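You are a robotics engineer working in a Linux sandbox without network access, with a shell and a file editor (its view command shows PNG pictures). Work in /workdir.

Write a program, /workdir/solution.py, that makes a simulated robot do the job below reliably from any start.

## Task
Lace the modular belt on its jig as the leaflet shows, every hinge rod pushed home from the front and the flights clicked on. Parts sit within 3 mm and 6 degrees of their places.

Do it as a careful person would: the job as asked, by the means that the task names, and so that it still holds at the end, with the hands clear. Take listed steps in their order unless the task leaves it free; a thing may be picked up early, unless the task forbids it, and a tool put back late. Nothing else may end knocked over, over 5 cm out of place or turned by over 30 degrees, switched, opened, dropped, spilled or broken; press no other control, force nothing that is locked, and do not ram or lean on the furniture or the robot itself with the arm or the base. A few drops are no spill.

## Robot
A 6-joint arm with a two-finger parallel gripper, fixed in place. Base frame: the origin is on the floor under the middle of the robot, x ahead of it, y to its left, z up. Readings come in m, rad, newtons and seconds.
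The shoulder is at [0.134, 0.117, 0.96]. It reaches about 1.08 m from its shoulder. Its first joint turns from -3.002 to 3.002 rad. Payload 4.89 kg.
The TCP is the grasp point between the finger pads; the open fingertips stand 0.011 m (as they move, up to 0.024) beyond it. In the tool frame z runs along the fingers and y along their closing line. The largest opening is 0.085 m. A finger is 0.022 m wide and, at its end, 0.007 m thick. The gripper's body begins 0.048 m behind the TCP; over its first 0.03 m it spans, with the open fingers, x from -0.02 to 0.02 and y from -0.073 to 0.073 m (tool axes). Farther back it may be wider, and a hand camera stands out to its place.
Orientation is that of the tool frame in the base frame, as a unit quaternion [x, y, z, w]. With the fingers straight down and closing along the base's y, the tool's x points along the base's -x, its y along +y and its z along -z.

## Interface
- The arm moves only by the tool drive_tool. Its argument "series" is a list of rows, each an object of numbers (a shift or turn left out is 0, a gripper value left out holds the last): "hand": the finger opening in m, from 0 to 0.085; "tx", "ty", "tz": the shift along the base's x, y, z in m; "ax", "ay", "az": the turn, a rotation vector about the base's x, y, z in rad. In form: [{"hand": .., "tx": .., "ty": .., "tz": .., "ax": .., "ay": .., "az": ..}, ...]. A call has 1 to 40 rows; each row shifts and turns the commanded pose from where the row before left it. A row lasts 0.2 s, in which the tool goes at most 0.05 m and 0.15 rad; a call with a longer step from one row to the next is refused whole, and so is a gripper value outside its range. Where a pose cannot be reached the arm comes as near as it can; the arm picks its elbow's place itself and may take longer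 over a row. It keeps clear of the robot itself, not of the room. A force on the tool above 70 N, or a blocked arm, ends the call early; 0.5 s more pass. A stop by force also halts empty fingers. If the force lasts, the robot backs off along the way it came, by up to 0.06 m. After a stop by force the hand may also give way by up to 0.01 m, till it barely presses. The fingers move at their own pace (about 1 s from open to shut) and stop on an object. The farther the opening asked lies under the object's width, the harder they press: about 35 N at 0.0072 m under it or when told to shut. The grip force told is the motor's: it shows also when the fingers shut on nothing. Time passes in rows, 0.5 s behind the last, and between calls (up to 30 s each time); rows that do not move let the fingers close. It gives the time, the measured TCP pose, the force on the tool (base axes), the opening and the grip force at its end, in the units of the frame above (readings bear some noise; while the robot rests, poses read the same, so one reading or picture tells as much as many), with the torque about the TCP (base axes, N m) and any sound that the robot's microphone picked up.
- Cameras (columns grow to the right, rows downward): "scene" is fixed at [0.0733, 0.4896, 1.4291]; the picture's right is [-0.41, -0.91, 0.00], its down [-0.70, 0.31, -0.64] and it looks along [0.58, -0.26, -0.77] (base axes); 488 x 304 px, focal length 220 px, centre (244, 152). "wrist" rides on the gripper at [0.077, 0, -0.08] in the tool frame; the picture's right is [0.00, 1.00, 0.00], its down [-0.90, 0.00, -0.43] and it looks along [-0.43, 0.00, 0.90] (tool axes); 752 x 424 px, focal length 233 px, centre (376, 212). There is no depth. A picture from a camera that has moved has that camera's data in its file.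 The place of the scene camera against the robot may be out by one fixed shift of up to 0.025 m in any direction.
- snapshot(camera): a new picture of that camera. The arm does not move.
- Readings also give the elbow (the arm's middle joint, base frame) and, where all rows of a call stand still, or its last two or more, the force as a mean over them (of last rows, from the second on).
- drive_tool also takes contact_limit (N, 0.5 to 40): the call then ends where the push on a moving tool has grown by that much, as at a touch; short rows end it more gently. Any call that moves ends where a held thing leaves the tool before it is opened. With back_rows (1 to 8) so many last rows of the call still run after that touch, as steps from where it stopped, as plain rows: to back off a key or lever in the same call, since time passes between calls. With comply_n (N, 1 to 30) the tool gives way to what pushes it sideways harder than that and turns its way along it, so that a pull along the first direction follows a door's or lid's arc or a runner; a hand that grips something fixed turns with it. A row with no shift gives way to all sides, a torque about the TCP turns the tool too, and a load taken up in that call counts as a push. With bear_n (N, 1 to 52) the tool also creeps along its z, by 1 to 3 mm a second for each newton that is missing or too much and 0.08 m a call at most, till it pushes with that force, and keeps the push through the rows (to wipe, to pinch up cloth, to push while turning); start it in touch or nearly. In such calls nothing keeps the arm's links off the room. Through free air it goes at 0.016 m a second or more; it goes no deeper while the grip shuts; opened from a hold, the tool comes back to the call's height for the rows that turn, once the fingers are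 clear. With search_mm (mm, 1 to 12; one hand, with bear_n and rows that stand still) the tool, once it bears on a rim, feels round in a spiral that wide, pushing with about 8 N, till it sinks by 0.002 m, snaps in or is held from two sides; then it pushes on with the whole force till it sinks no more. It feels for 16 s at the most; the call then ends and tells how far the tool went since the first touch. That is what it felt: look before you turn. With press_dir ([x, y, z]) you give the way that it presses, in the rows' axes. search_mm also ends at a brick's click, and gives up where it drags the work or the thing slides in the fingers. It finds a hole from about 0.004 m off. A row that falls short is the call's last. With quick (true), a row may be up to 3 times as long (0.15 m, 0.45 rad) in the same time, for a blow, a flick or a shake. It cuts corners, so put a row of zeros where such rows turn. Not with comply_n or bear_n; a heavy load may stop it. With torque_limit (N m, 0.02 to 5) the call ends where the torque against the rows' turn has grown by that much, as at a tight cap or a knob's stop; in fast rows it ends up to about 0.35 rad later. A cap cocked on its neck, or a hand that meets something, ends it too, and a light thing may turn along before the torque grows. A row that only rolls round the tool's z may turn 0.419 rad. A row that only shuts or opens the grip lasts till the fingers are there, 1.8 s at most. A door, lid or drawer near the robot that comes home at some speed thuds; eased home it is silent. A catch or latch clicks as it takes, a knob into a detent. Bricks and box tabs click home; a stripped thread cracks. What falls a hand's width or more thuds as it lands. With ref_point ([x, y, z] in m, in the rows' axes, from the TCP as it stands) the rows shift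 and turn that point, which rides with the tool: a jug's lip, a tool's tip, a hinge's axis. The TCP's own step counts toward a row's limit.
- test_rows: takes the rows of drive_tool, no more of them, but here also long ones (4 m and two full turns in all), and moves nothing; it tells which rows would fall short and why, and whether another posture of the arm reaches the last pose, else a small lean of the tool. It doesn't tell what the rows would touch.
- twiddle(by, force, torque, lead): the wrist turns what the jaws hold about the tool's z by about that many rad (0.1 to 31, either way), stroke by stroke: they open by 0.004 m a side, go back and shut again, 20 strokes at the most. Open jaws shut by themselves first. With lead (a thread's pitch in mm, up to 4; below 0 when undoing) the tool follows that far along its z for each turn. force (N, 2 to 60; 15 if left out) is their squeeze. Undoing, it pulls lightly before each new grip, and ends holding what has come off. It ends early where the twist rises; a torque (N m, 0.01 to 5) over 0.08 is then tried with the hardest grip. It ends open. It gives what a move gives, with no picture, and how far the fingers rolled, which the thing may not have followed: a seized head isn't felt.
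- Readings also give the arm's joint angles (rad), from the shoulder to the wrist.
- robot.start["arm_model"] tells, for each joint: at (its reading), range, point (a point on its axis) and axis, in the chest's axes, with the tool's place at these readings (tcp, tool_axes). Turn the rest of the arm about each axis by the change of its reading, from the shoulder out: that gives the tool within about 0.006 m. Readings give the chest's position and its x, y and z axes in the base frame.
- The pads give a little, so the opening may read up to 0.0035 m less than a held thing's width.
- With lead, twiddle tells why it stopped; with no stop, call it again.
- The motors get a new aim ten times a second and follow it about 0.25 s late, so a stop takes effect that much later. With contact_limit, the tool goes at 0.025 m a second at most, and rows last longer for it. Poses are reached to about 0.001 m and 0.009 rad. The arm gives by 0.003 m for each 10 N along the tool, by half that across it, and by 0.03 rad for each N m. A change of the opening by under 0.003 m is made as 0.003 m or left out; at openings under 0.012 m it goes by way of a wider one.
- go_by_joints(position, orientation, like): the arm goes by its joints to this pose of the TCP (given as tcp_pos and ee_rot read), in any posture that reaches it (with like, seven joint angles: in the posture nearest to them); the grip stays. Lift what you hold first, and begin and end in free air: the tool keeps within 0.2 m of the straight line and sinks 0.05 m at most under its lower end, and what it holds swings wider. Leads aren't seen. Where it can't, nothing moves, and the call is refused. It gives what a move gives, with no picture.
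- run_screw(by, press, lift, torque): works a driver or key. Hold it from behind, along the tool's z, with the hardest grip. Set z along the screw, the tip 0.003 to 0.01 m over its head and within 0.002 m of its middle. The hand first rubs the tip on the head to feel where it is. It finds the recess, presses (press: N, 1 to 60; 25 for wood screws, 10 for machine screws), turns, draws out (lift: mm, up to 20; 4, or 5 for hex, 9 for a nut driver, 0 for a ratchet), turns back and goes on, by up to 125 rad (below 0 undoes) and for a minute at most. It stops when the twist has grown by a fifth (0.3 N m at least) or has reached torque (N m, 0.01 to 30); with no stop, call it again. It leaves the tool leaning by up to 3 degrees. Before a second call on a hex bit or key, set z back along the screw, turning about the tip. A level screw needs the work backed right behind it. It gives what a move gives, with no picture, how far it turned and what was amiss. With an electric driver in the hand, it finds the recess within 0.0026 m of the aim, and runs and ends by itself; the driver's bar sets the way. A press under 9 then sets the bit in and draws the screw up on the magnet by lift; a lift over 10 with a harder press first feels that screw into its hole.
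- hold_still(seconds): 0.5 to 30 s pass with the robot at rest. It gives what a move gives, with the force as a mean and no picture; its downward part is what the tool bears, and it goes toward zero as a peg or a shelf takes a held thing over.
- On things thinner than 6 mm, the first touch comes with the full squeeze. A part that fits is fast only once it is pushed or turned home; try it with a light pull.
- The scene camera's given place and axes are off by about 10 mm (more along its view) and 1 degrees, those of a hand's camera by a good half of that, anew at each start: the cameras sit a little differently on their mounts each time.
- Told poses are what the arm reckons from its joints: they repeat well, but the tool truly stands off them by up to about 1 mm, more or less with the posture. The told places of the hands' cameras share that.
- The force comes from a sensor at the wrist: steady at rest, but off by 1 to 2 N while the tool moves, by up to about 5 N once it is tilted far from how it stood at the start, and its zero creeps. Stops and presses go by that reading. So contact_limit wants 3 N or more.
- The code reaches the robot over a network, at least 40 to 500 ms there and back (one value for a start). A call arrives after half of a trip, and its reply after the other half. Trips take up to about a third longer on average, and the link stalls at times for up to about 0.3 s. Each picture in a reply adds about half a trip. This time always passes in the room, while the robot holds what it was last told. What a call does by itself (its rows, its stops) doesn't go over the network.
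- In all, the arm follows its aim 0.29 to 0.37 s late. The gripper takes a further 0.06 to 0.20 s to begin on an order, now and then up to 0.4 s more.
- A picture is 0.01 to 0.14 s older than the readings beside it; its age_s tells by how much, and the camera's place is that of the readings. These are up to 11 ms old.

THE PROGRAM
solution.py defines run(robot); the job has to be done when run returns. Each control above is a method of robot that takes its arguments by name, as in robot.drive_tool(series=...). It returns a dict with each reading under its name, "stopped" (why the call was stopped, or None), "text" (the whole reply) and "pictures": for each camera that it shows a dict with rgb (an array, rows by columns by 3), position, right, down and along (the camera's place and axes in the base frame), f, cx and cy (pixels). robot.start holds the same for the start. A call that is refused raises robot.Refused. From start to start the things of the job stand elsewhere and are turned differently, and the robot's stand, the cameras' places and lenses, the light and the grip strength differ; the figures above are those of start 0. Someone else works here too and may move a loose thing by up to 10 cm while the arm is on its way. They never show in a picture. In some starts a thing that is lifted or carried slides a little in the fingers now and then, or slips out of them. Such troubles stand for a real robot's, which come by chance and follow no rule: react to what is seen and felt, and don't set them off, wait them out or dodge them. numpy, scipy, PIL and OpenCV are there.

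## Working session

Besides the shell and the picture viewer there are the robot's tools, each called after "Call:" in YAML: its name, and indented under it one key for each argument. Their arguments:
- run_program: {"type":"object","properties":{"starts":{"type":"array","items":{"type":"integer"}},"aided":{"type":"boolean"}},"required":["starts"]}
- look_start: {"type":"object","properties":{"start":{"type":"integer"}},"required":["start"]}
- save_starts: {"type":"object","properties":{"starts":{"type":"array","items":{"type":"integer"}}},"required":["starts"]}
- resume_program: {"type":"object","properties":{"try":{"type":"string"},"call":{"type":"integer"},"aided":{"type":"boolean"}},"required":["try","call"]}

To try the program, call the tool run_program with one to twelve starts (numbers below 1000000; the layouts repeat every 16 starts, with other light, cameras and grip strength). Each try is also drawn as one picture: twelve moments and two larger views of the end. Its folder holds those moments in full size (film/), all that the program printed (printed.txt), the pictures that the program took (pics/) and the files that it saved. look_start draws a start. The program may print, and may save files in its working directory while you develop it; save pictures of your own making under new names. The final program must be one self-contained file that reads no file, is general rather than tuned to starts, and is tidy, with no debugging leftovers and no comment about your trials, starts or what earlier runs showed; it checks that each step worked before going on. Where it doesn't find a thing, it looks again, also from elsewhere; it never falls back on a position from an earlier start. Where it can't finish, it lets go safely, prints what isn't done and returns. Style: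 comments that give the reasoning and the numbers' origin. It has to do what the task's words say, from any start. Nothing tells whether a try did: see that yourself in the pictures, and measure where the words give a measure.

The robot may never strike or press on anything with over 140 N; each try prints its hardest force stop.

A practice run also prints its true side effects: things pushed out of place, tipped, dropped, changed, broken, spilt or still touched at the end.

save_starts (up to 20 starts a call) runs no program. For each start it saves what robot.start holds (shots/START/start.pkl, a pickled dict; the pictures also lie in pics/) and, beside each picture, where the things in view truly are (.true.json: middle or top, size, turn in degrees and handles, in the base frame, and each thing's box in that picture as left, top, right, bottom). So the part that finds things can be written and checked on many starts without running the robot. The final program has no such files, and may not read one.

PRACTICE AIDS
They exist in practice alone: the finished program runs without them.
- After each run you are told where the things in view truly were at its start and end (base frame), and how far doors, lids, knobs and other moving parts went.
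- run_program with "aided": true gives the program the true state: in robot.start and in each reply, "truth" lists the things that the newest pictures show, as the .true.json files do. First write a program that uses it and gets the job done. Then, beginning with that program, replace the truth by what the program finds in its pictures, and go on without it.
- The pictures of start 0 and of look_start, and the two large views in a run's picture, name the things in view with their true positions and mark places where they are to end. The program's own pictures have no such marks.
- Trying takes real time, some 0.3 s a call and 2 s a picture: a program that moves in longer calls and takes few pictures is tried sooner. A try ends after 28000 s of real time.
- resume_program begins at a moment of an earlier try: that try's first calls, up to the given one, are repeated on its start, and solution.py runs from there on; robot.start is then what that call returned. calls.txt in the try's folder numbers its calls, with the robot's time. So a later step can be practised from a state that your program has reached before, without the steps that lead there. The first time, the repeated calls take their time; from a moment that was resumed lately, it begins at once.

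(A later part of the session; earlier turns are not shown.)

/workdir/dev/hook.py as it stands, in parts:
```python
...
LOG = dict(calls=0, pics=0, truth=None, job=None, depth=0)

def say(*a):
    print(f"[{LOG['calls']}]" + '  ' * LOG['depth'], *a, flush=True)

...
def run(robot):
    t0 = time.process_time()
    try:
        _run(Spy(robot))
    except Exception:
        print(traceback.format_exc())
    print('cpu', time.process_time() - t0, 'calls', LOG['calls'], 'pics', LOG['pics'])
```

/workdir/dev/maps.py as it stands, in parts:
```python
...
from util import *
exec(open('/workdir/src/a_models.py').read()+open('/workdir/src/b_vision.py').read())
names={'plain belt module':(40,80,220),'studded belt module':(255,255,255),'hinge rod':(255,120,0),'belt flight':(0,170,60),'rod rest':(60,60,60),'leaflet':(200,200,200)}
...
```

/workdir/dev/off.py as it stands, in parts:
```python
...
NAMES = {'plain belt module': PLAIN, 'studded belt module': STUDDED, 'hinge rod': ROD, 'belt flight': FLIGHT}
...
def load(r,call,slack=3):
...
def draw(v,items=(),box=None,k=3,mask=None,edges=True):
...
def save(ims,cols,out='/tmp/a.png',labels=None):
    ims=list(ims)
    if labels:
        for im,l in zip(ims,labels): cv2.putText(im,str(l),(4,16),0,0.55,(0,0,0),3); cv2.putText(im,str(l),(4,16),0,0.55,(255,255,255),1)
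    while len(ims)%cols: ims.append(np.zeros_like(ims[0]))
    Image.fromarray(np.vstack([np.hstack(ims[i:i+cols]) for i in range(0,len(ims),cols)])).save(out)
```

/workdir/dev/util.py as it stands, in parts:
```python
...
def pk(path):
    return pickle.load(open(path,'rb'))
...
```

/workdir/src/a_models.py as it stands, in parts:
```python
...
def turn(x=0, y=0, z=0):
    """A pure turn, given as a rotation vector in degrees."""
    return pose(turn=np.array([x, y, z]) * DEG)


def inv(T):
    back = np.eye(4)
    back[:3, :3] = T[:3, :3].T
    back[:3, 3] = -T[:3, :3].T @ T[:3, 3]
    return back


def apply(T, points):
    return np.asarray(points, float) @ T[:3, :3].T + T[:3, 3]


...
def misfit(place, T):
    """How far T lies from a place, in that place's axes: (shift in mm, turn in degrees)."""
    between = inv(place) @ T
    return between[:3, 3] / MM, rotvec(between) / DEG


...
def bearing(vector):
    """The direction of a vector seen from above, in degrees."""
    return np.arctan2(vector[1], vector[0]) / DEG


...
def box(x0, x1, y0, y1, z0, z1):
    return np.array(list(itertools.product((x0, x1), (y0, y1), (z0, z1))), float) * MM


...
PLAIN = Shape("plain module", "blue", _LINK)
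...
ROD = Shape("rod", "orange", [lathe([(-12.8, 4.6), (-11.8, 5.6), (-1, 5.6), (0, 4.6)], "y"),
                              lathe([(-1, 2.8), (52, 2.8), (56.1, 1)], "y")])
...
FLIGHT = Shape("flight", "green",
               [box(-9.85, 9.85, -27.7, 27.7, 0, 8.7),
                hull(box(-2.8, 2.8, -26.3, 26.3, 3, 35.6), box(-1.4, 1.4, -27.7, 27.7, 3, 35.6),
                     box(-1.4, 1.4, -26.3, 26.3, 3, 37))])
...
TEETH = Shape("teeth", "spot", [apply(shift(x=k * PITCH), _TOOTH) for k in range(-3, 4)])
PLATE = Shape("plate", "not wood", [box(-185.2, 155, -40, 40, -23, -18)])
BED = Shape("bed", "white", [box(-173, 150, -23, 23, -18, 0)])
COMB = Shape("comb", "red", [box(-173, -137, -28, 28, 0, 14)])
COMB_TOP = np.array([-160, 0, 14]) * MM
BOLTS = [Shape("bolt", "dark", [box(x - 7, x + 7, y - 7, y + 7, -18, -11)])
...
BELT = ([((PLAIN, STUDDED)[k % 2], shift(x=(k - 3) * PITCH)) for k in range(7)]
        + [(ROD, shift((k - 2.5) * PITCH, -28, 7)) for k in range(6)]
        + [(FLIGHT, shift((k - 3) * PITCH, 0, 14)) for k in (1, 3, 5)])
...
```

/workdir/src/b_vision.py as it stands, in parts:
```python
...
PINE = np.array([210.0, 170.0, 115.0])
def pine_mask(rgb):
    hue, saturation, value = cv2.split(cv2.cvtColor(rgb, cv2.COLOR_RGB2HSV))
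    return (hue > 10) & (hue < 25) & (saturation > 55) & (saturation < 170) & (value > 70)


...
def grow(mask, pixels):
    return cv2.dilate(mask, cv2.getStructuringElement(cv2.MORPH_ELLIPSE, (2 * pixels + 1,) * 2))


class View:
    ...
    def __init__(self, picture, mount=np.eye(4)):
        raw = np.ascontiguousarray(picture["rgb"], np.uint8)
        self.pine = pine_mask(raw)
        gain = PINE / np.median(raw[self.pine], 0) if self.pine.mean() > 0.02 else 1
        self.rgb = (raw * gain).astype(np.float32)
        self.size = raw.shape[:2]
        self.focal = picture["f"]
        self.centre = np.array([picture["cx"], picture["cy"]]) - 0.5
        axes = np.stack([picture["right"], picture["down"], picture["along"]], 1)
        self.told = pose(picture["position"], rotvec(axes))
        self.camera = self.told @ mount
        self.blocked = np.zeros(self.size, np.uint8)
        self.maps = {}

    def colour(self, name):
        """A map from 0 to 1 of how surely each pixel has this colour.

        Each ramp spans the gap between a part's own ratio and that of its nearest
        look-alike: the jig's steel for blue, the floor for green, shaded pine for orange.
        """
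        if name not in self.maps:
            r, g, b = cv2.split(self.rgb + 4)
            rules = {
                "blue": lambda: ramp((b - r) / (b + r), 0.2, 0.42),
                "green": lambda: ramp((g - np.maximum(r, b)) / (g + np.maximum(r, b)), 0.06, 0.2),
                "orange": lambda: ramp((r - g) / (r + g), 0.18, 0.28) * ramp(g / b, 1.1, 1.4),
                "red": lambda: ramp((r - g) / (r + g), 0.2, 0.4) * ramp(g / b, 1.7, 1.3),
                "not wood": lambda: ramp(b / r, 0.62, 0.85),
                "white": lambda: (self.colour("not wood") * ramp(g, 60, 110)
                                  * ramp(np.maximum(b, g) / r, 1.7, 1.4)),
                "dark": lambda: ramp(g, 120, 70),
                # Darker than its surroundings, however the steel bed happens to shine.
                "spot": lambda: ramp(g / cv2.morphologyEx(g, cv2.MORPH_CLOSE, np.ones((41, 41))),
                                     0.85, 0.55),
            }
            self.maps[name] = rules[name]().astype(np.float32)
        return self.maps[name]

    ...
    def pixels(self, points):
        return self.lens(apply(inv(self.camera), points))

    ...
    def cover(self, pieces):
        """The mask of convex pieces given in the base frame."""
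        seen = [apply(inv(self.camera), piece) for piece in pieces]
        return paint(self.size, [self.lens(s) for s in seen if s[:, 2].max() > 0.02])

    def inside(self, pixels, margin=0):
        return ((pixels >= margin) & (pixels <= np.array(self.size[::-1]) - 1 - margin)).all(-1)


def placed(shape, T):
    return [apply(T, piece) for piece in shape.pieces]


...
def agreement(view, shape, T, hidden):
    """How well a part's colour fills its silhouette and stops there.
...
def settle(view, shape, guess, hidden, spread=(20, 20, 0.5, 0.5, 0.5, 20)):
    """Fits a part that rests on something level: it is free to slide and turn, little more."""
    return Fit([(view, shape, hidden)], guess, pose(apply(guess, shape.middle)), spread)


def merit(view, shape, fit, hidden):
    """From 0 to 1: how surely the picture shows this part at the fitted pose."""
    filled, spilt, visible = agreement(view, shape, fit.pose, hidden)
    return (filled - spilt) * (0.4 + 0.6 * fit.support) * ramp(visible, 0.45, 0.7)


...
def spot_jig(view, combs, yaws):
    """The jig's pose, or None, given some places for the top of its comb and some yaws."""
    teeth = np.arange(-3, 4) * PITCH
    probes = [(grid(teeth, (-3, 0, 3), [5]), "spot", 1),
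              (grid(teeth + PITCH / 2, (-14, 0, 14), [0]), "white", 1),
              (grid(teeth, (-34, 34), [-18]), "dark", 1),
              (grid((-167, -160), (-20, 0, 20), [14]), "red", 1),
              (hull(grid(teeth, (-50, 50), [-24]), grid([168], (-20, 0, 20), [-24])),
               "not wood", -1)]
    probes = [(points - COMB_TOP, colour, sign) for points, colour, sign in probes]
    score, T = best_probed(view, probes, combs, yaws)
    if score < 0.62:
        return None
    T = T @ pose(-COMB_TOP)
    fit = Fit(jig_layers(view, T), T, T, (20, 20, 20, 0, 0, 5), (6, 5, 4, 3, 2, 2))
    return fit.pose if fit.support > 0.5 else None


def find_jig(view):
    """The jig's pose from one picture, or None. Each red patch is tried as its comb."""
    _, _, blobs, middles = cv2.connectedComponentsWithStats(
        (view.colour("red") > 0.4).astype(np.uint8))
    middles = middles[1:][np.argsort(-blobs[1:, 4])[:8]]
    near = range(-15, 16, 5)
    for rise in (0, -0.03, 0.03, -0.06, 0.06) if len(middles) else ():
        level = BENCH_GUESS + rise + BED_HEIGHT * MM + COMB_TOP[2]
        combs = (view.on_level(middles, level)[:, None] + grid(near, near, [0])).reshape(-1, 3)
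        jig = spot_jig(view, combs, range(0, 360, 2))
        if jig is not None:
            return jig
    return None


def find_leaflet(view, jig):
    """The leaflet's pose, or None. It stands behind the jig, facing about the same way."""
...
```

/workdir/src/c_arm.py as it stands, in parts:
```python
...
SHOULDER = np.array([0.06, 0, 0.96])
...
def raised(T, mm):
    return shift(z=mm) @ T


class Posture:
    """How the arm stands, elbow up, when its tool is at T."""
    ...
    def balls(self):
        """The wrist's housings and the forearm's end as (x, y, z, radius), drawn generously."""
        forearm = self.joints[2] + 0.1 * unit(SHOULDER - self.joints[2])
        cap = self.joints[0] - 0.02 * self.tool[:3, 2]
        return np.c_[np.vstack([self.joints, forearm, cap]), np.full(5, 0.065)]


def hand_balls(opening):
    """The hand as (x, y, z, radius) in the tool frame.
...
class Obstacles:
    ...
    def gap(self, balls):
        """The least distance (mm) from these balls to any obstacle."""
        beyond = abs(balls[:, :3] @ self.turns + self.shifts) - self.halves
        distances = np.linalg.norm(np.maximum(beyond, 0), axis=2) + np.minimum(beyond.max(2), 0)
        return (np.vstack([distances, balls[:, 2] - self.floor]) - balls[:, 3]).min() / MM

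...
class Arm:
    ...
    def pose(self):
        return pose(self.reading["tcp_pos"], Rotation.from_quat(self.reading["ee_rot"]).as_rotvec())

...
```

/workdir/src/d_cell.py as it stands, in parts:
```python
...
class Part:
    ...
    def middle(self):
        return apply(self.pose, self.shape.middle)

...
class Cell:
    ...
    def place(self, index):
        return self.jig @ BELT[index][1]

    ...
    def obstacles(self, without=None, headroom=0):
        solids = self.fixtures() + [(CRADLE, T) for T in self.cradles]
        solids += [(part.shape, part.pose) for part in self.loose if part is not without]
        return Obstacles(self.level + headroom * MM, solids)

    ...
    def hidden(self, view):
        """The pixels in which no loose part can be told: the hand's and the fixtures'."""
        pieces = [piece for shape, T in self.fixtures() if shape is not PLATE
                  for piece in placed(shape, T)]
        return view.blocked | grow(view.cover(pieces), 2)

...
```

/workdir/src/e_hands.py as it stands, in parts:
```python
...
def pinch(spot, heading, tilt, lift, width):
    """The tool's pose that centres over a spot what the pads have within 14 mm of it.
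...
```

```bash
cd /workdir && cat > /tmp/v.py <<'E'
exec(open('/workdir/dev/off.py').read())
for r,c,idx in (('/workdir/runs/013_start2',110,4),('/workdir/runs/013_start8',106,5)):
    job,v=load(r,c)
    print([(p.shape.name,(apply(inv(job.jig),p.middle)*1e3).round()) for p in job.loose if 'module' in p.shape.name])
    part=min([p for p in job.loose if p.shape is BELT[idx][0]],key=lambda p:np.linalg.norm(p.middle-job.place(idx)[:3,3]))
    ob=job.obstacles(part); print('radial',bearing(part.middle-SHOULDER),'r',np.hypot(*(part.middle-SHOULDER)[:2]))
    across=bearing(part.pose[:,1])
    for side in (-90,90,0,180):
        row=[]
        for tilt in (-50,-42,-34,-25,25,30,34,40,46,52):
            tool=pinch(np.r_[part.middle[:2],job.level],across+side,tilt,2.2,56)
            P=Posture(tool); span=np.linalg.norm(P.joints[2]-SHOULDER); s2=np.linalg.norm(Posture(raised(tool,43)).joints[2]-SHOULDER)
            b=hand_balls(.072); g=ob.gap(np.c_[apply(tool,b[:,:3]),b[:,3]])
            row.append(f'{tilt}:{max(span,s2):.3f}/{np.degrees(P.roll):.0f}/{g:.0f}/{ob.gap(P.balls()):.0f}')
        print(f'{(across+side)%360:.0f}',' '.join(row))
E
python3 /tmp/v.py
```

```text
[('plain module', array([-393.,  159.,  -17.])), ('plain module', array([-222.,  247.,  -17.])), ('studded module', array([ 58., 111., -14.]))]
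radial 62.91315151118105 r 1.0241755750825043
356 -50:1.029/38/-34/-49 -42:1.010/43/-49/-72 -34:0.991/47/-37/-48 -25:0.971/51/-19/-22 25:0.881/62/6/119 30:0.875/62/6/109 34:0.871/62/6/98 40:0.867/61/5/81 46:0.866/60/5/61 52:0.866/58/-8/38
176 -50:0.866/-121/5/46 -42:0.867/-119/5/74 -34:0.871/-118/6/98 -25:0.881/-118/6/119 25:0.971/-129/-17/-22 30:0.982/-131/-27/-36 34:0.991/-133/-37/-48 40:1.005/-136/-48/-66 46:1.019/-139/-40/-61 52:1.034/-144/-31/-43
86 -50:1.130/-18/5/-24 -42:1.098/-21/5/-18 -34:1.066/-23/6/7 -25:1.028/-26/6/41 25:0.825/-32/-11/102 30:0.810/-31/-11/87 34:0.800/-31/-11/76 40:0.788/-30/-10/51 46:0.779/-28/-9/22 52:0.775/-26/-9/-7
266 -50:0.776/153/-9/3 -42:0.785/151/-10/41 -34:0.800/149/-11/76 -25:0.825/148/-11/102 25:1.028/154/6/41 30:1.049/155/6/22 34:1.066/157/6/7 40:1.090/159/5/-13 46:1.114/161/5/-25 52:1.137/163/-8/-21
[('plain module', array([-293.,  157.,  -17.])), ('studded module', array([-265.,  249.,  -15.]))]
radial 68.76988167091352 r 1.0120835231315044
337 -50:0.921/65/-33/-62 -42:0.915/70/-48/-67 -34:0.912/74/-48/-50 -25:0.909/77/-31/-32 25:0.915/91/6/75 30:0.917/92/6/76 34:0.919/93/6/78 40:0.923/95/5/83 46:0.926/97/5/87 52:0.931/99/-8/92
157 -50:0.929/-82/5/91 -42:0.924/-85/5/84 -34:0.919/-87/6/78 -25:0.915/-89/6/75 25:0.909/-103/-31/-32 30:0.910/-105/-40/-42 34:0.912/-106/-48/-50 40:0.914/-109/-49/-63 46:0.918/-112/-40/-72 52:0.922/-116/-29/-57
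67 -50:1.135/-3/5/-47 -42:1.102/-4/5/-51 -34:1.067/-4/6/-59 -25:1.026/-5/6/-21 25:0.805/-6/-13/93 30:0.790/-6/-14/85 34:0.780/-5/-15/68 40:0.767/-5/-15/44 46:0.757/-5/-15/18 52:0.752/-4/-15/-9
247 -50:0.753/176/-15/-0 -42:0.763/175/-15/35 -34:0.780/175/-15/68 -25:0.805/174/-13/93 25:1.026/175/6/-21 30:1.049/176/6/-42 34:1.067/176/6/-59 40:1.093/176/5/-60 46:1.119/177/5/-32 52:1.143/177/-8/-55
```

```bash
cd /workdir
cat > /tmp/v.py <<'E'
exec(open('/workdir/dev/off.py').read())
for r in sorted(glob.glob('/workdir/runs/013_*')):
    s=int(r.split('start')[1]); start=[]
    for c in ('scene','wrist'): start+=json.load(open(f'/workdir/shots/{s}/pics/000_{c}.true.json'))['things']
    known=[(t['name'],np.array(t['centre'])) for t in start]; new=[]
    for f in sorted(glob.glob(r+'/s*.pkl')):
        d=pk(f); th=d['truth']; th=th['things'] if isinstance(th,dict) else th
        for t in th:
            c=np.array(t['centre'])
            if c[2]<0.762 or t['name'] not in NAMES:
                if not any(n==t['name'] and np.linalg.norm(c-k)<0.003 for n,k in known):
                    known.append((t['name'],c)); new.append((int(f[-7:-4]),t['name'][:9],t['centre'][:2]))
    print(s,[n for n in new if n[1]!='leaflet' and not (n[0]<25 and n[1] in('hinge rod','rod rest'))])
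E
python3 /tmp/v.py | cut -c1-420
cat > /tmp/v2.py <<'E'
exec(open('/workdir/dev/off.py').read())
job,v=load('/workdir/runs/013_start7',109)
part=min([p for p in job.loose if p.shape is PLAIN],key=lambda p:np.linalg.norm(p.middle-job.arm.pose[:3,3]))
h=job.hidden(v); fit=settle(v,PLAIN,part.pose,h); print(merit(v,PLAIN,fit,h),fit.support,agreement(v,PLAIN,fit.pose,h))
ims=[draw(v,[(PLAIN,fit.pose)],k=1)]
job,v=load('/workdir/runs/013_start4',2,14); ims.append(draw(v,[],k=1))
job,v=load('/workdir/runs/013_start4',6,14); ims.append(draw(v,[(TEETH,job.jig),(PLATE,job.jig),(COMB,job.jig)],k=1))
job,v=load('/workdir/runs/013_start4',22); ims.append(draw(v,[(TEETH,job.jig),(PLATE,job.jig),(COMB,job.jig)],k=1))
save(ims,2)
E
python3 /tmp/v2.py
```

```text
1 [(124, 'medium bo', [0.364, 1.283]), (135, 'plain bel', [0.297, 0.833])]
10 [(117, 'studded b', [0.31, 0.849]), (146, 'plain bel', [0.113, 0.877]), (269, 'roll of b', [1.202, 0.523]), (293, 'belt flig', [0.594, 0.565])]
11 []
15 [(268, 'belt flig', [0.599, 0.488]), (281, 'belt flig', [0.628, 0.289])]
2 []
3 [(62, 'studded b', [0.194, 0.57])]
4 [(131, 'studded b', [0.602, 0.273])]
5 [(267, 'roll of b', [1.273, 0.453]), (277, 'belt flig', [0.863, 0.41])]
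6 []
7 []
8 []
9 []
0.5517504811286926 0.8765957446808511 (np.float32(0.59587026), np.float32(0.0), np.float64(1.0))
```

View /tmp/a.png

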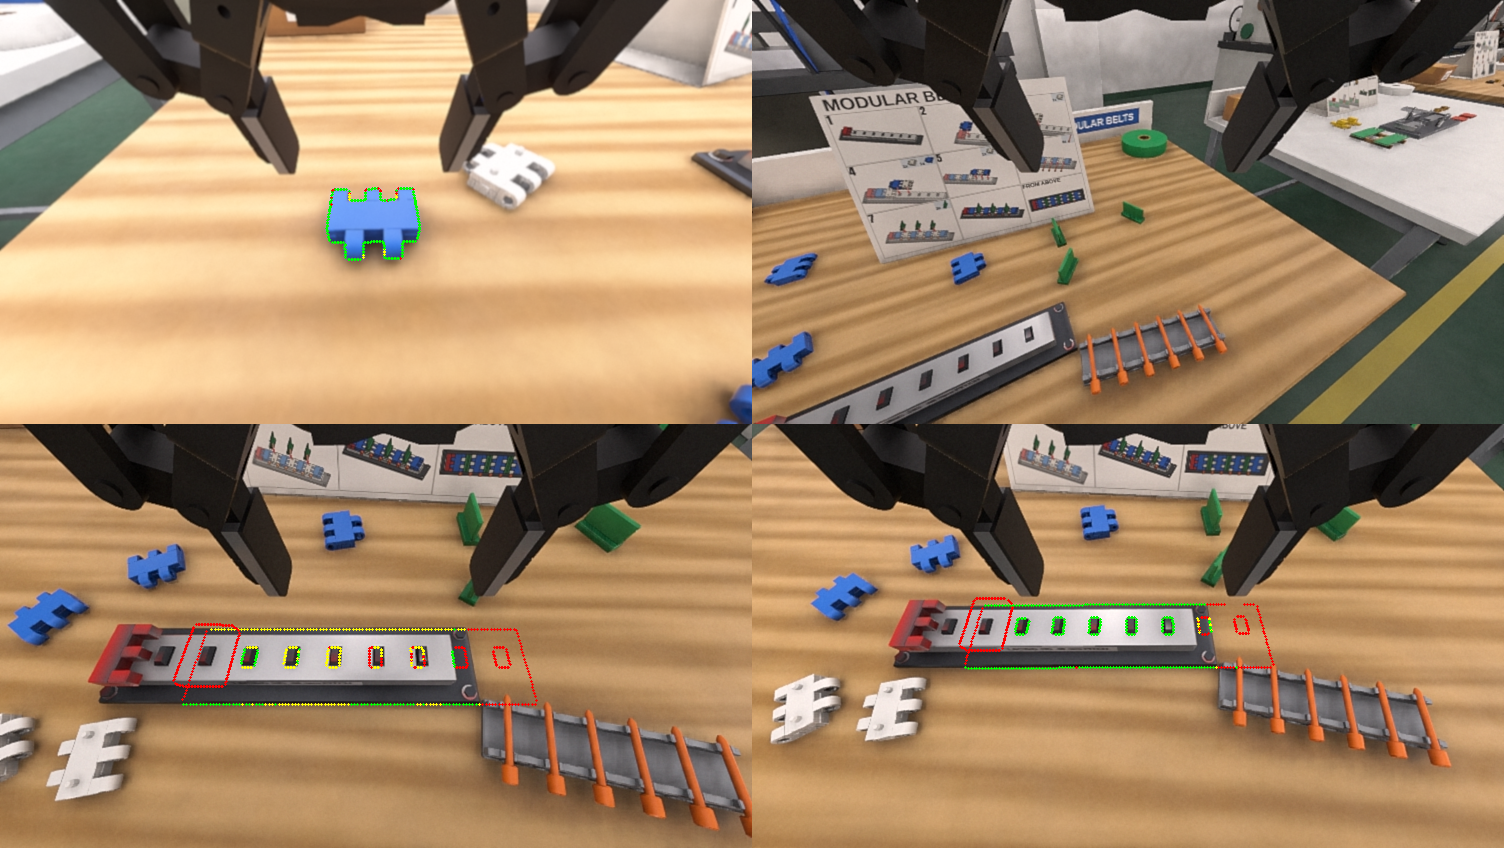

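```bash
cd /workdir && cat > /tmp/v.py <<'E'
exec(open('/workdir/dev/off.py').read())
def pct(a,q): return np.percentile(np.concatenate(a),q).round(2) if len(a) else None
for r in sorted(glob.glob('/workdir/runs/013_*'))+['/workdir/runs/011_start0']:
    if r.endswith('start4'): continue
    fs=[int(f[-7:-4]) for f in sorted(glob.glob(r+'/s*.pkl'))]; fs=[c for c in fs if 24<c<60]
    S={k:[] for k in('blue','steel','green','bg_g','orange','orange2','pine','pine2')}
    for c in fs:
        job,v=load(r,c); R,G,B=cv2.split(v.rgb+4)
        if job.held: continue
        bl=(B-R)/(B+R); gr=(G-np.maximum(R,B))/(G+np.maximum(R,B)); o=(R-G)/(R+G)
        th=v.truth['things'] if isinstance(v.truth,dict) else v.truth
        allm=np.zeros(v.size,np.uint8)
        for t in th:
            if t['name'] not in NAMES or t['tilt']>5: continue
            sh=NAMES[t['name']]; T=pose(t['centre'])@turn(z=t['yaw'])@pose(-sh.middle); T[2,3]+=0.0015
            m=v.cover(placed(sh,T)); allm|=grow(m,5); m=(cv2.erode(m,np.ones((3,3)))>0)&(v.blocked==0)
            if sh is PLAIN: S['blue'].append(bl[m])
            if sh is FLIGHT: S['green'].append(gr[m])
            if sh is ROD: S['orange'].append(o[m]); S['orange2'].append((G/B)[m])
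        m=(v.cover(placed(PLATE,job.jig)+placed(BED,job.jig))>0)&(allm==0)&(v.blocked==0)&(G>40)
        S['steel'].append(bl[m]); S['bg_g'].append(gr[m])
        near=v.cover([apply(job.jig,box(-350,400,-140,200,-24,-23))])>0
        m=near&(allm==0)&(v.blocked==0)&(grow(v.cover(placed(COMB,job.jig)),6)==0); S['pine'].append(o[m])
    print(r[-7:],'blue',pct(S['blue'],[5,25,50]),'steel',pct(S['steel'],[50,95,99.5]),'green',pct(S['green'],[5,25,50]),'st',pct(S['bg_g'],[99]),'or',pct(S['orange'],[10,25,50]),pct(S['orange2'],[10,50]),'pine',pct(S['pine'],[50,99,99.9]))
E
python3 /tmp/v.py
```

```text
_start1 blue [0.33 0.51 0.56] steel [0.03 0.08 0.14] green [0.13 0.26 0.3 ] st [0.] or [0.13 0.23 0.29] [1.07 1.5 ] pine [0.1  0.13 0.28]
start10 blue [0.28 0.49 0.52] steel [0.02 0.07 0.08] green [0.18 0.24 0.28] st [0.] or [0.2  0.25 0.3 ] [1.39 2.07] pine [0.1  0.12 0.26]
start11 blue [0.33 0.48 0.52] steel [0.02 0.06 0.08] green [0.1  0.25 0.29] st [0.] or [0.2  0.23 0.26] [1.38 1.83] pine [0.1  0.13 0.24]Traceback (most recent call last):
  File "/tmp/v.py", line 24, in <module>
    print(r[-7:],'blue',pct(S['blue'],[5,25,50]),'steel',pct(S['steel'],[50,95,99.5]),'green',pct(S['green'],[5,25,50]),'st',pct(S['bg_g'],[99]),'or',pct(S['orange'],[10,25,50]),pct(S['orange2'],[10,50]),'pine',pct(S['pine'],[50,99,99.9]))
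                                                                                                                                                      ~~~^^^^^^^^^^^^^^^^^^^^^^^^
  File "/tmp/v.py", line 2, in pct
    def pct(a,q): return np.percentile(np.concatenate(a),q).round(2) if len(a) else None
                         ~~~~~~~~~~~~~^^^^^^^^^^^^^^^^^^^^^
    return _quantile_unchecked(
        a, q, axis, out, overwrite_input, method, keepdims, weights)
    return _ureduce(a,
                    func=_quantile_ureduce_func,
    ...<5 lines>...
                    overwrite_input=overwrite_input,
                    method=method)
    r = func(a, **kwargs)
    result = _quantile(arr,
                       quantiles=q,
    ...<2 lines>...
                       out=out,
                       weights=wgt)
    slices_having_nans = np.isnan(arr[-1, ...])
                                  ~~~^^^^^^^^^
IndexError: index -1 is out of bounds for axis 0 with size 0
```

```bash
cd /workdir && sed -i 's/if len(a) else None/if len(a) and len(np.concatenate(a)) else None/' /tmp/v.py && python3 /tmp/v.py | tail -9
```

```text
start15 blue [0.23 0.51 0.54] steel [0.03 0.06 0.07] green [0.12 0.26 0.31] st [-0.] or None None pine [0.1  0.13 0.23]
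_start2 blue [0.33 0.49 0.53] steel [0.02 0.08 0.12] green [0.2  0.25 0.29] st [0.] or [0.19 0.24 0.28] [1.41 1.93] pine [0.1  0.13 0.2 ]
_start3 blue [0.26 0.49 0.52] steel [0.02 0.07 0.09] green [0.08 0.25 0.3 ] st [0.01] or [0.24 0.3  0.34] [1.63 2.46] pine [0.1  0.14 0.29]
_start5 blue [0.34 0.48 0.51] steel [0.01 0.07 0.09] green [0.2  0.26 0.3 ] st [0.01] or [0.26 0.28 0.29] [1.87 2.05] pine [0.1  0.13 0.28]
_start6 blue [0.27 0.49 0.52] steel [0.01 0.07 0.1 ] green [0.21 0.26 0.3 ] st [0.01] or None None pine [0.1  0.13 0.26]
_start7 blue [0.24 0.35 0.43] steel [-0.01  0.05  0.06] green [0.07 0.26 0.31] st [0.01] or [0.18 0.2  0.22] [1.44 1.66] pine [0.1  0.13 0.25]
_start8 blue [0.36 0.52 0.57] steel [0.04 0.11 0.14] green [0.19 0.24 0.27] st [-0.01] or [0.12 0.26 0.32] [1.11 1.97] pine [0.1  0.13 0.19]
_start9 blue [0.32 0.5  0.55] steel [0.02 0.08 0.1 ] green [0.12 0.24 0.27] st [0.01] or [0.23 0.26 0.29] [1.47 1.9 ] pine [0.1  0.13 0.2 ]
_start0 blue [0.12 0.48 0.54] steel [0.02 0.08 0.1 ] green [-0.    0.23  0.28] st [0.] or [0.07 0.26 0.32] [1.02 2.01] pine [0.1  0.13 0.19]
```

```bash
cd /workdir && python3 - <<'E'
exec(open('/workdir/dev/off.py').read())
for r in sorted(glob.glob('/workdir/runs/013_*'))+['/workdir/runs/011_start0']:
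    out=[]
    for f in sorted(glob.glob(r+'/pics/*_wrist.png'))[3:30:9]:
        raw=np.array(Image.open(f).convert('RGB')); m=pine_mask(raw); out.append((np.median(raw[m],0),round(m.mean(),2)))
    print(r[-7:],*[f'{a} {b}' for a,b in out])
E
cp src/b_vision.py /tmp/b_old.py
python3 - <<'E'
p='/workdir/src/b_vision.py'; s=open(p).read()
old=s[s.index("        gain = PINE / np.median"):s.index("        self.size = raw.shape")]
new='''        tone = np.median(raw[self.pine], 0) if self.pine.mean() > 0.02 else PINE
        # A bright exposure also pales the colours; a power law, which keeps white, undoes that.
        power = max(1, np.log(PINE[0] / 255) / np.log(min(tone[0], 240) / 255))
        self.rgb = (PINE * (raw / tone) ** power).astype(np.float32)
'''
open(p,'w').write(s.replace(old,new))
E
python3 /tmp/v.py | grep -E "start(7|11|2 )"
```

```text
_start1 [147. 116.  77.] 0.6 [159. 126.  85.] 0.66 [145. 115.  77.] 0.54
start10 [185. 157. 107.] 0.63 [173. 147. 102.] 0.62 [179. 151. 103.] 0.43
start11 [180. 139.  94.] 0.44 [205. 160. 109.] 0.68 [211. 164. 111.] 0.65
start15 [200. 150.  94.] 0.66 [200. 151.  95.] 0.66 [178. 134.  83.] 0.54
_start2 [209. 167. 111.] 0.43 [199. 160. 108.] 0.44 [204. 164. 112.] 0.6
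_start3 [170. 132.  87.] 0.62 [169. 132.  86.] 0.67 [175. 136.  89.] 0.67
_start4 [176. 135.  90.] 0.61 [158. 121.  81.] 0.67 [186. 143.  95.] 0.52
_start5 [169. 139. 104.] 0.65 [195. 161. 122.] 0.67 [175. 144. 107.] 0.55
_start6 [181. 149. 103.] 0.61 [196. 162. 114.] 0.64 [190.  157.  108.5] 0.52
_start7 [223. 177. 129.] 0.41 [206. 163. 118.] 0.45 [231. 185. 135.] 0.63
_start8 [161. 131.  85.] 0.59 [163. 134.  88.] 0.67 [154. 127.  84.] 0.51
_start9 [159. 125.  79.] 0.43 [203. 161. 104.] 0.67 [192. 154. 100.] 0.52
_start0 [177. 146. 101.] 0.63 [165. 137.  96.] 0.63 [162. 134.  92.] 0.52
start11 blue [0.33 0.48 0.52] steel [0.02 0.07 0.08] green [0.1  0.25 0.29] st [0.] or [0.2  0.23 0.26] [1.38 1.83] pine [0.1  0.13 0.24]
_start2 blue [0.34 0.5  0.53] steel [0.02 0.08 0.12] green [0.2  0.25 0.29] st [0.] or [0.19 0.25 0.28] [1.41 1.95] pine [0.1  0.13 0.2 ]
_start7 blue [0.43 0.55 0.81] steel [0.04 0.48 0.5 ] green [0.21 0.33 0.4 ] st [0.01] or [0.28 0.33 0.4 ] [1.38 2.02] pine [0.09 0.19 0.3 ]
```

```bash
cd /workdir && cp /tmp/b_old.py src/b_vision.py && sed -i 's|(b + r), 0.2, 0.42)|(b + r), 0.16, 0.32)|; s|(r + g), 0.18, 0.28)|(r + g), 0.15, 0.23)|' src/b_vision.py && python3 - <<'E'
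p='/workdir/src/b_vision.py'; s=open(p).read()
s=s.replace('''        jig = spot_jig(view, combs, range(0, 360, 2))
        if jig is not None:
            return jig
''','''        jig = spot_jig(view, combs, range(0, 360, 2))
        if jig is not None:
            # The teeth look alike one pitch along; only the comb tells which is which.
            filled, _, visible = agreement(view, COMB, jig, view.blocked)
            if filled > 0.4 and visible > 0.8:
                return jig
''')
open(p,'w').write(s)
p='/workdir/dev/hook.py'; s=open(p).read()
s=s.replace('''    print(f"[{LOG['calls']}]" + '  ' * LOG['depth'], *a, flush=True)''','''    print(f"[{LOG['calls']}]" + '  ' * LOG['depth'], *a, flush=True, file=LOGFILE)''')
s=s.replace("def say(*a):","LOGFILE = open('log.txt', 'w')\ndef say(*a):")
s=s.replace("        print(traceback.format_exc())","        say(traceback.format_exc()); print(traceback.format_exc()[-200:])")
open(p,'w').write(s)
E
cat > /tmp/v2.py <<'E'
exec(open('/workdir/dev/off.py').read())
import time
for r in sorted(glob.glob('/workdir/runs/013_*')):
    fs=[int(f[-7:-4]) for f in sorted(glob.glob(r+'/s*.pkl'))]
    ref=pk(f'{r}/s{fs[14]:03d}.pkl')['state']['jig']; out=[]
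    for c in fs[:4]:
        job,v=load(r,c,14); t=time.time(); j=find_jig(v)
        out.append(f'{c}:'+('none' if j is None else f'{misfit(ref,j)[0].round()} {agreement(v,COMB,j,v.blocked)[0]:.2f}')+f' {time.time()-t:.0f}s')
    print(r[-7:],*out,flush=True)
E
python3 /tmp/v2.py
```

```text
_start1 2:[ 2. -3. -1.] 0.46 0s 4:[ 3. -5.  2.] 0.43 1s 6:[ 3. -4.  5.] 0.42 1s 8:[ 2. -5.  2.] 0.42 1s
start10 2:[  2.   8. -11.] 0.47 0s 4:[ 0.  7. -8.] 0.45 1s 6:[ -0.   1. -10.] 0.44 1s 8:none 2s
start11 2:none 3s 4:[-7.  7. -5.] 0.50 1s 6:[-1.  7. -2.] 0.48 1s 8:[-0.  5. -6.] 0.46 1s
start15 2:[2. 5. 3.] 0.45 1s 4:[1. 5. 4.] 0.44 1s 6:[1. 7. 1.] 0.44 1s 8:[1. 7. 3.] 0.44 1s
_start2 2:none 2s 4:none 1s 6:[ 7.  3. -3.] 0.43 0s 8:[ 6.  3. -3.] 0.48 1s
_start3 2:[ 2. -5. -1.] 0.44 0s 4:[ 1. -4. -2.] 0.48 1s 6:[ 1. -5.  1.] 0.46 1s 8:none 3s
_start4 2:none 3s 4:[-77.  -6.  -2.] 0.44 1s 6:[-77.  -6.   2.] 0.48 1s 8:none 3s
_start5 2:none 3s 4:[-3. -2.  5.] 0.44 1s 6:[-4.  1.  6.] 0.47 1s 8:[-4. -1.  5.] 0.44 1s
_start6 2:[-3. -9. -7.] 0.41 1s 4:[-4. -7. -8.] 0.42 1s 6:[ -4. -10.  -3.] 0.47 1s 8:none 3s
_start7 2:none 2s 4:none 1s 6:none 2s 8:none 3s
_start8 2:[ -7. -12.  10.] 0.45 1s 4:[ -8. -13.   5.] 0.45 1s 6:[-7. -8. 13.] 0.46 1s 8:[ -7. -13.   7.] 0.48 1s
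_start9 2:none 2s 4:[10. -4. -5.] 0.46 1s 6:[ 9. -6. -2.] 0.43 1s 8:[ 8. -7.  2.] 0.45 1s
```

```bash
cd /workdir && cat > /tmp/v2.py <<'E'
exec(open('/workdir/dev/off.py').read())
ims=[]
for s in (1,7,11,9):
    r=f'/workdir/runs/013_start{s}'
    fs=[int(f[-7:-4]) for f in sorted(glob.glob(r+'/s*.pkl'))]
    job,v=load(r,fs[13]); 
    for c in fs[10:14]:
        job,v=load(r,c); px=v.pixels(apply(job.jig,COMB_TOP))
        if v.inside(px,60) and not v.blocked[int(px[1]),int(px[0])]: break
    m=cv2.erode(v.cover(placed(COMB,job.jig)),np.ones((3,3)))>0; R,G,B=cv2.split(v.rgb+4)
    print(s,np.percentile(((R-G)/(R+G))[m],[10,25,50,75]),np.percentile((G/B)[m],[25,50,75,90]))
    x,y=px.astype(int); ims.append(draw(v,[(COMB,job.jig)],box=(x-50,y-50,x+50,y+50),k=3))
save(ims,4)
E
python3 /tmp/v2.py
```

```text
1 [0.1  0.17 0.29 0.38] [0.95 0.98 1.04 1.4 ]
7 [0.11 0.18 0.28 0.35] [1.01 1.03 1.18 1.41]
11 [0.12 0.2  0.31 0.39] [0.98 0.99 1.09 1.39]
9 [0.12 0.2  0.31 0.39] [0.95 0.98 1.07 1.41]
```

View /tmp/a.png

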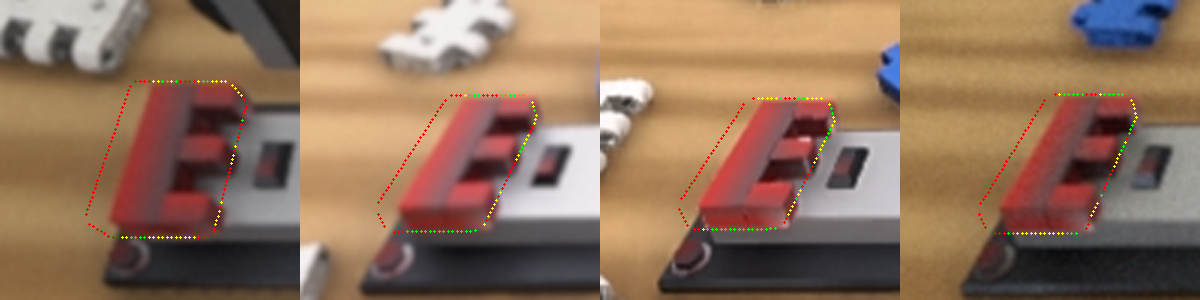

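```bash
cd /workdir && sed -i 's|box(-173, -137, -28, 28, 0, 14)|box(-168, -137, -28, 28, 0, 14)|; s|box(-173, 150, -23, 23, -18, 0)|box(-170, 150, -23, 23, -18, 0)|; s|np.array(\[-160, 0, 14\])|np.array([-156, 0, 14])|' src/a_models.py && sed -i 's|(r + g), 0.2, 0.4) \* ramp(g / b, 1.7, 1.3)|(r + g), 0.1, 0.22) * ramp(g / b, 1.35, 1.15)|; s|grid((-167, -160), (-20, 0, 20), \[14\])|grid((-163, -156), (-20, 0, 20), [14])|; s|filled > 0.4 and visible > 0.8|filled > 0.45 and visible > 0.8|' src/b_vision.py && cat > /tmp/v2.py <<'E'
exec(open('/workdir/dev/off.py').read())
import time
for r in sorted(glob.glob('/workdir/runs/013_*')):
    fs=[int(f[-7:-4]) for f in sorted(glob.glob(r+'/s*.pkl'))]
    ref=pk(f'{r}/s{fs[14]:03d}.pkl')['state']['jig']; out=[]
    for c in fs[:4]:
        job,v=load(r,c,14); t=time.time(); j=find_jig(v)
        out.append(f'{c}:'+('none' if j is None else f'{misfit(ref,j)[0].round()} {agreement(v,COMB,j,v.blocked)[0]:.2f}')+f' {time.time()-t:.0f}s')
    print(r[-7:],*out,flush=True)
E
python3 /tmp/v2.py
```

```text
_start1 2:[ 2. -3. -1.] 0.70 1s 4:[ 3. -5.  2.] 0.79 1s 6:[ 3. -4.  5.] 0.71 1s 8:[ 2. -5.  2.] 0.73 1s
start10 2:[  2.   8. -11.] 0.77 1s 4:[ 0.  7. -8.] 0.80 1s 6:[ -0.   1. -10.] 0.72 1s 8:none 3s
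start11 2:[-4.  7. -5.] 0.85 1s 4:[-7.  7. -5.] 0.85 1s 6:[-1.  7. -2.] 0.80 1s 8:[-0.  5. -6.] 0.77 1s
start15 2:[2. 5. 3.] 0.73 1s 4:[1. 5. 4.] 0.78 1s 6:[1. 7. 1.] 0.74 1s 8:[1. 7. 3.] 0.75 1s
_start2 2:[ 6.  5. -6.] 0.86 1s 4:none 3s 6:[ 7.  3. -3.] 0.78 0s 8:[ 6.  3. -3.] 0.80 1s
_start3 2:[ 2. -5. -1.] 0.74 1s 4:[ 1. -4. -2.] 0.78 1s 6:[ 1. -5.  1.] 0.73 1s 8:[ 1. -5. -1.] 0.73 1s
_start4 2:none 3s 4:[-77.  -6.  -2.] 0.75 1s 6:[-77.  -6.   2.] 0.72 1s 8:none 3s
_start5 2:none 3s 4:[-3. -2.  5.] 0.78 1s 6:[-4.  1.  6.] 0.75 1s 8:[-4. -1.  5.] 0.73 1s
_start6 2:[-3. -9. -7.] 0.80 1s 4:[-4. -7. -8.] 0.77 1s 6:[ -4. -10.  -3.] 0.76 1s 8:none 3s
_start7 2:[-3. -1.  1.] 0.82 1s 4:none 2s 6:[-3. -2. -3.] 0.73 0s 8:[-2. -1. -1.] 0.72 1s
_start8 2:[ -7. -12.  10.] 0.76 1s 4:[ -8. -13.   5.] 0.79 1s 6:[-7. -8. 13.] 0.73 1s 8:[ -7. -13.   7.] 0.76 1s
_start9 2:none 3s 4:[10. -4. -5.] 0.70 1s 6:[ 9. -6. -2.] 0.77 1s 8:[ 8. -7.  2.] 0.71 1s
```

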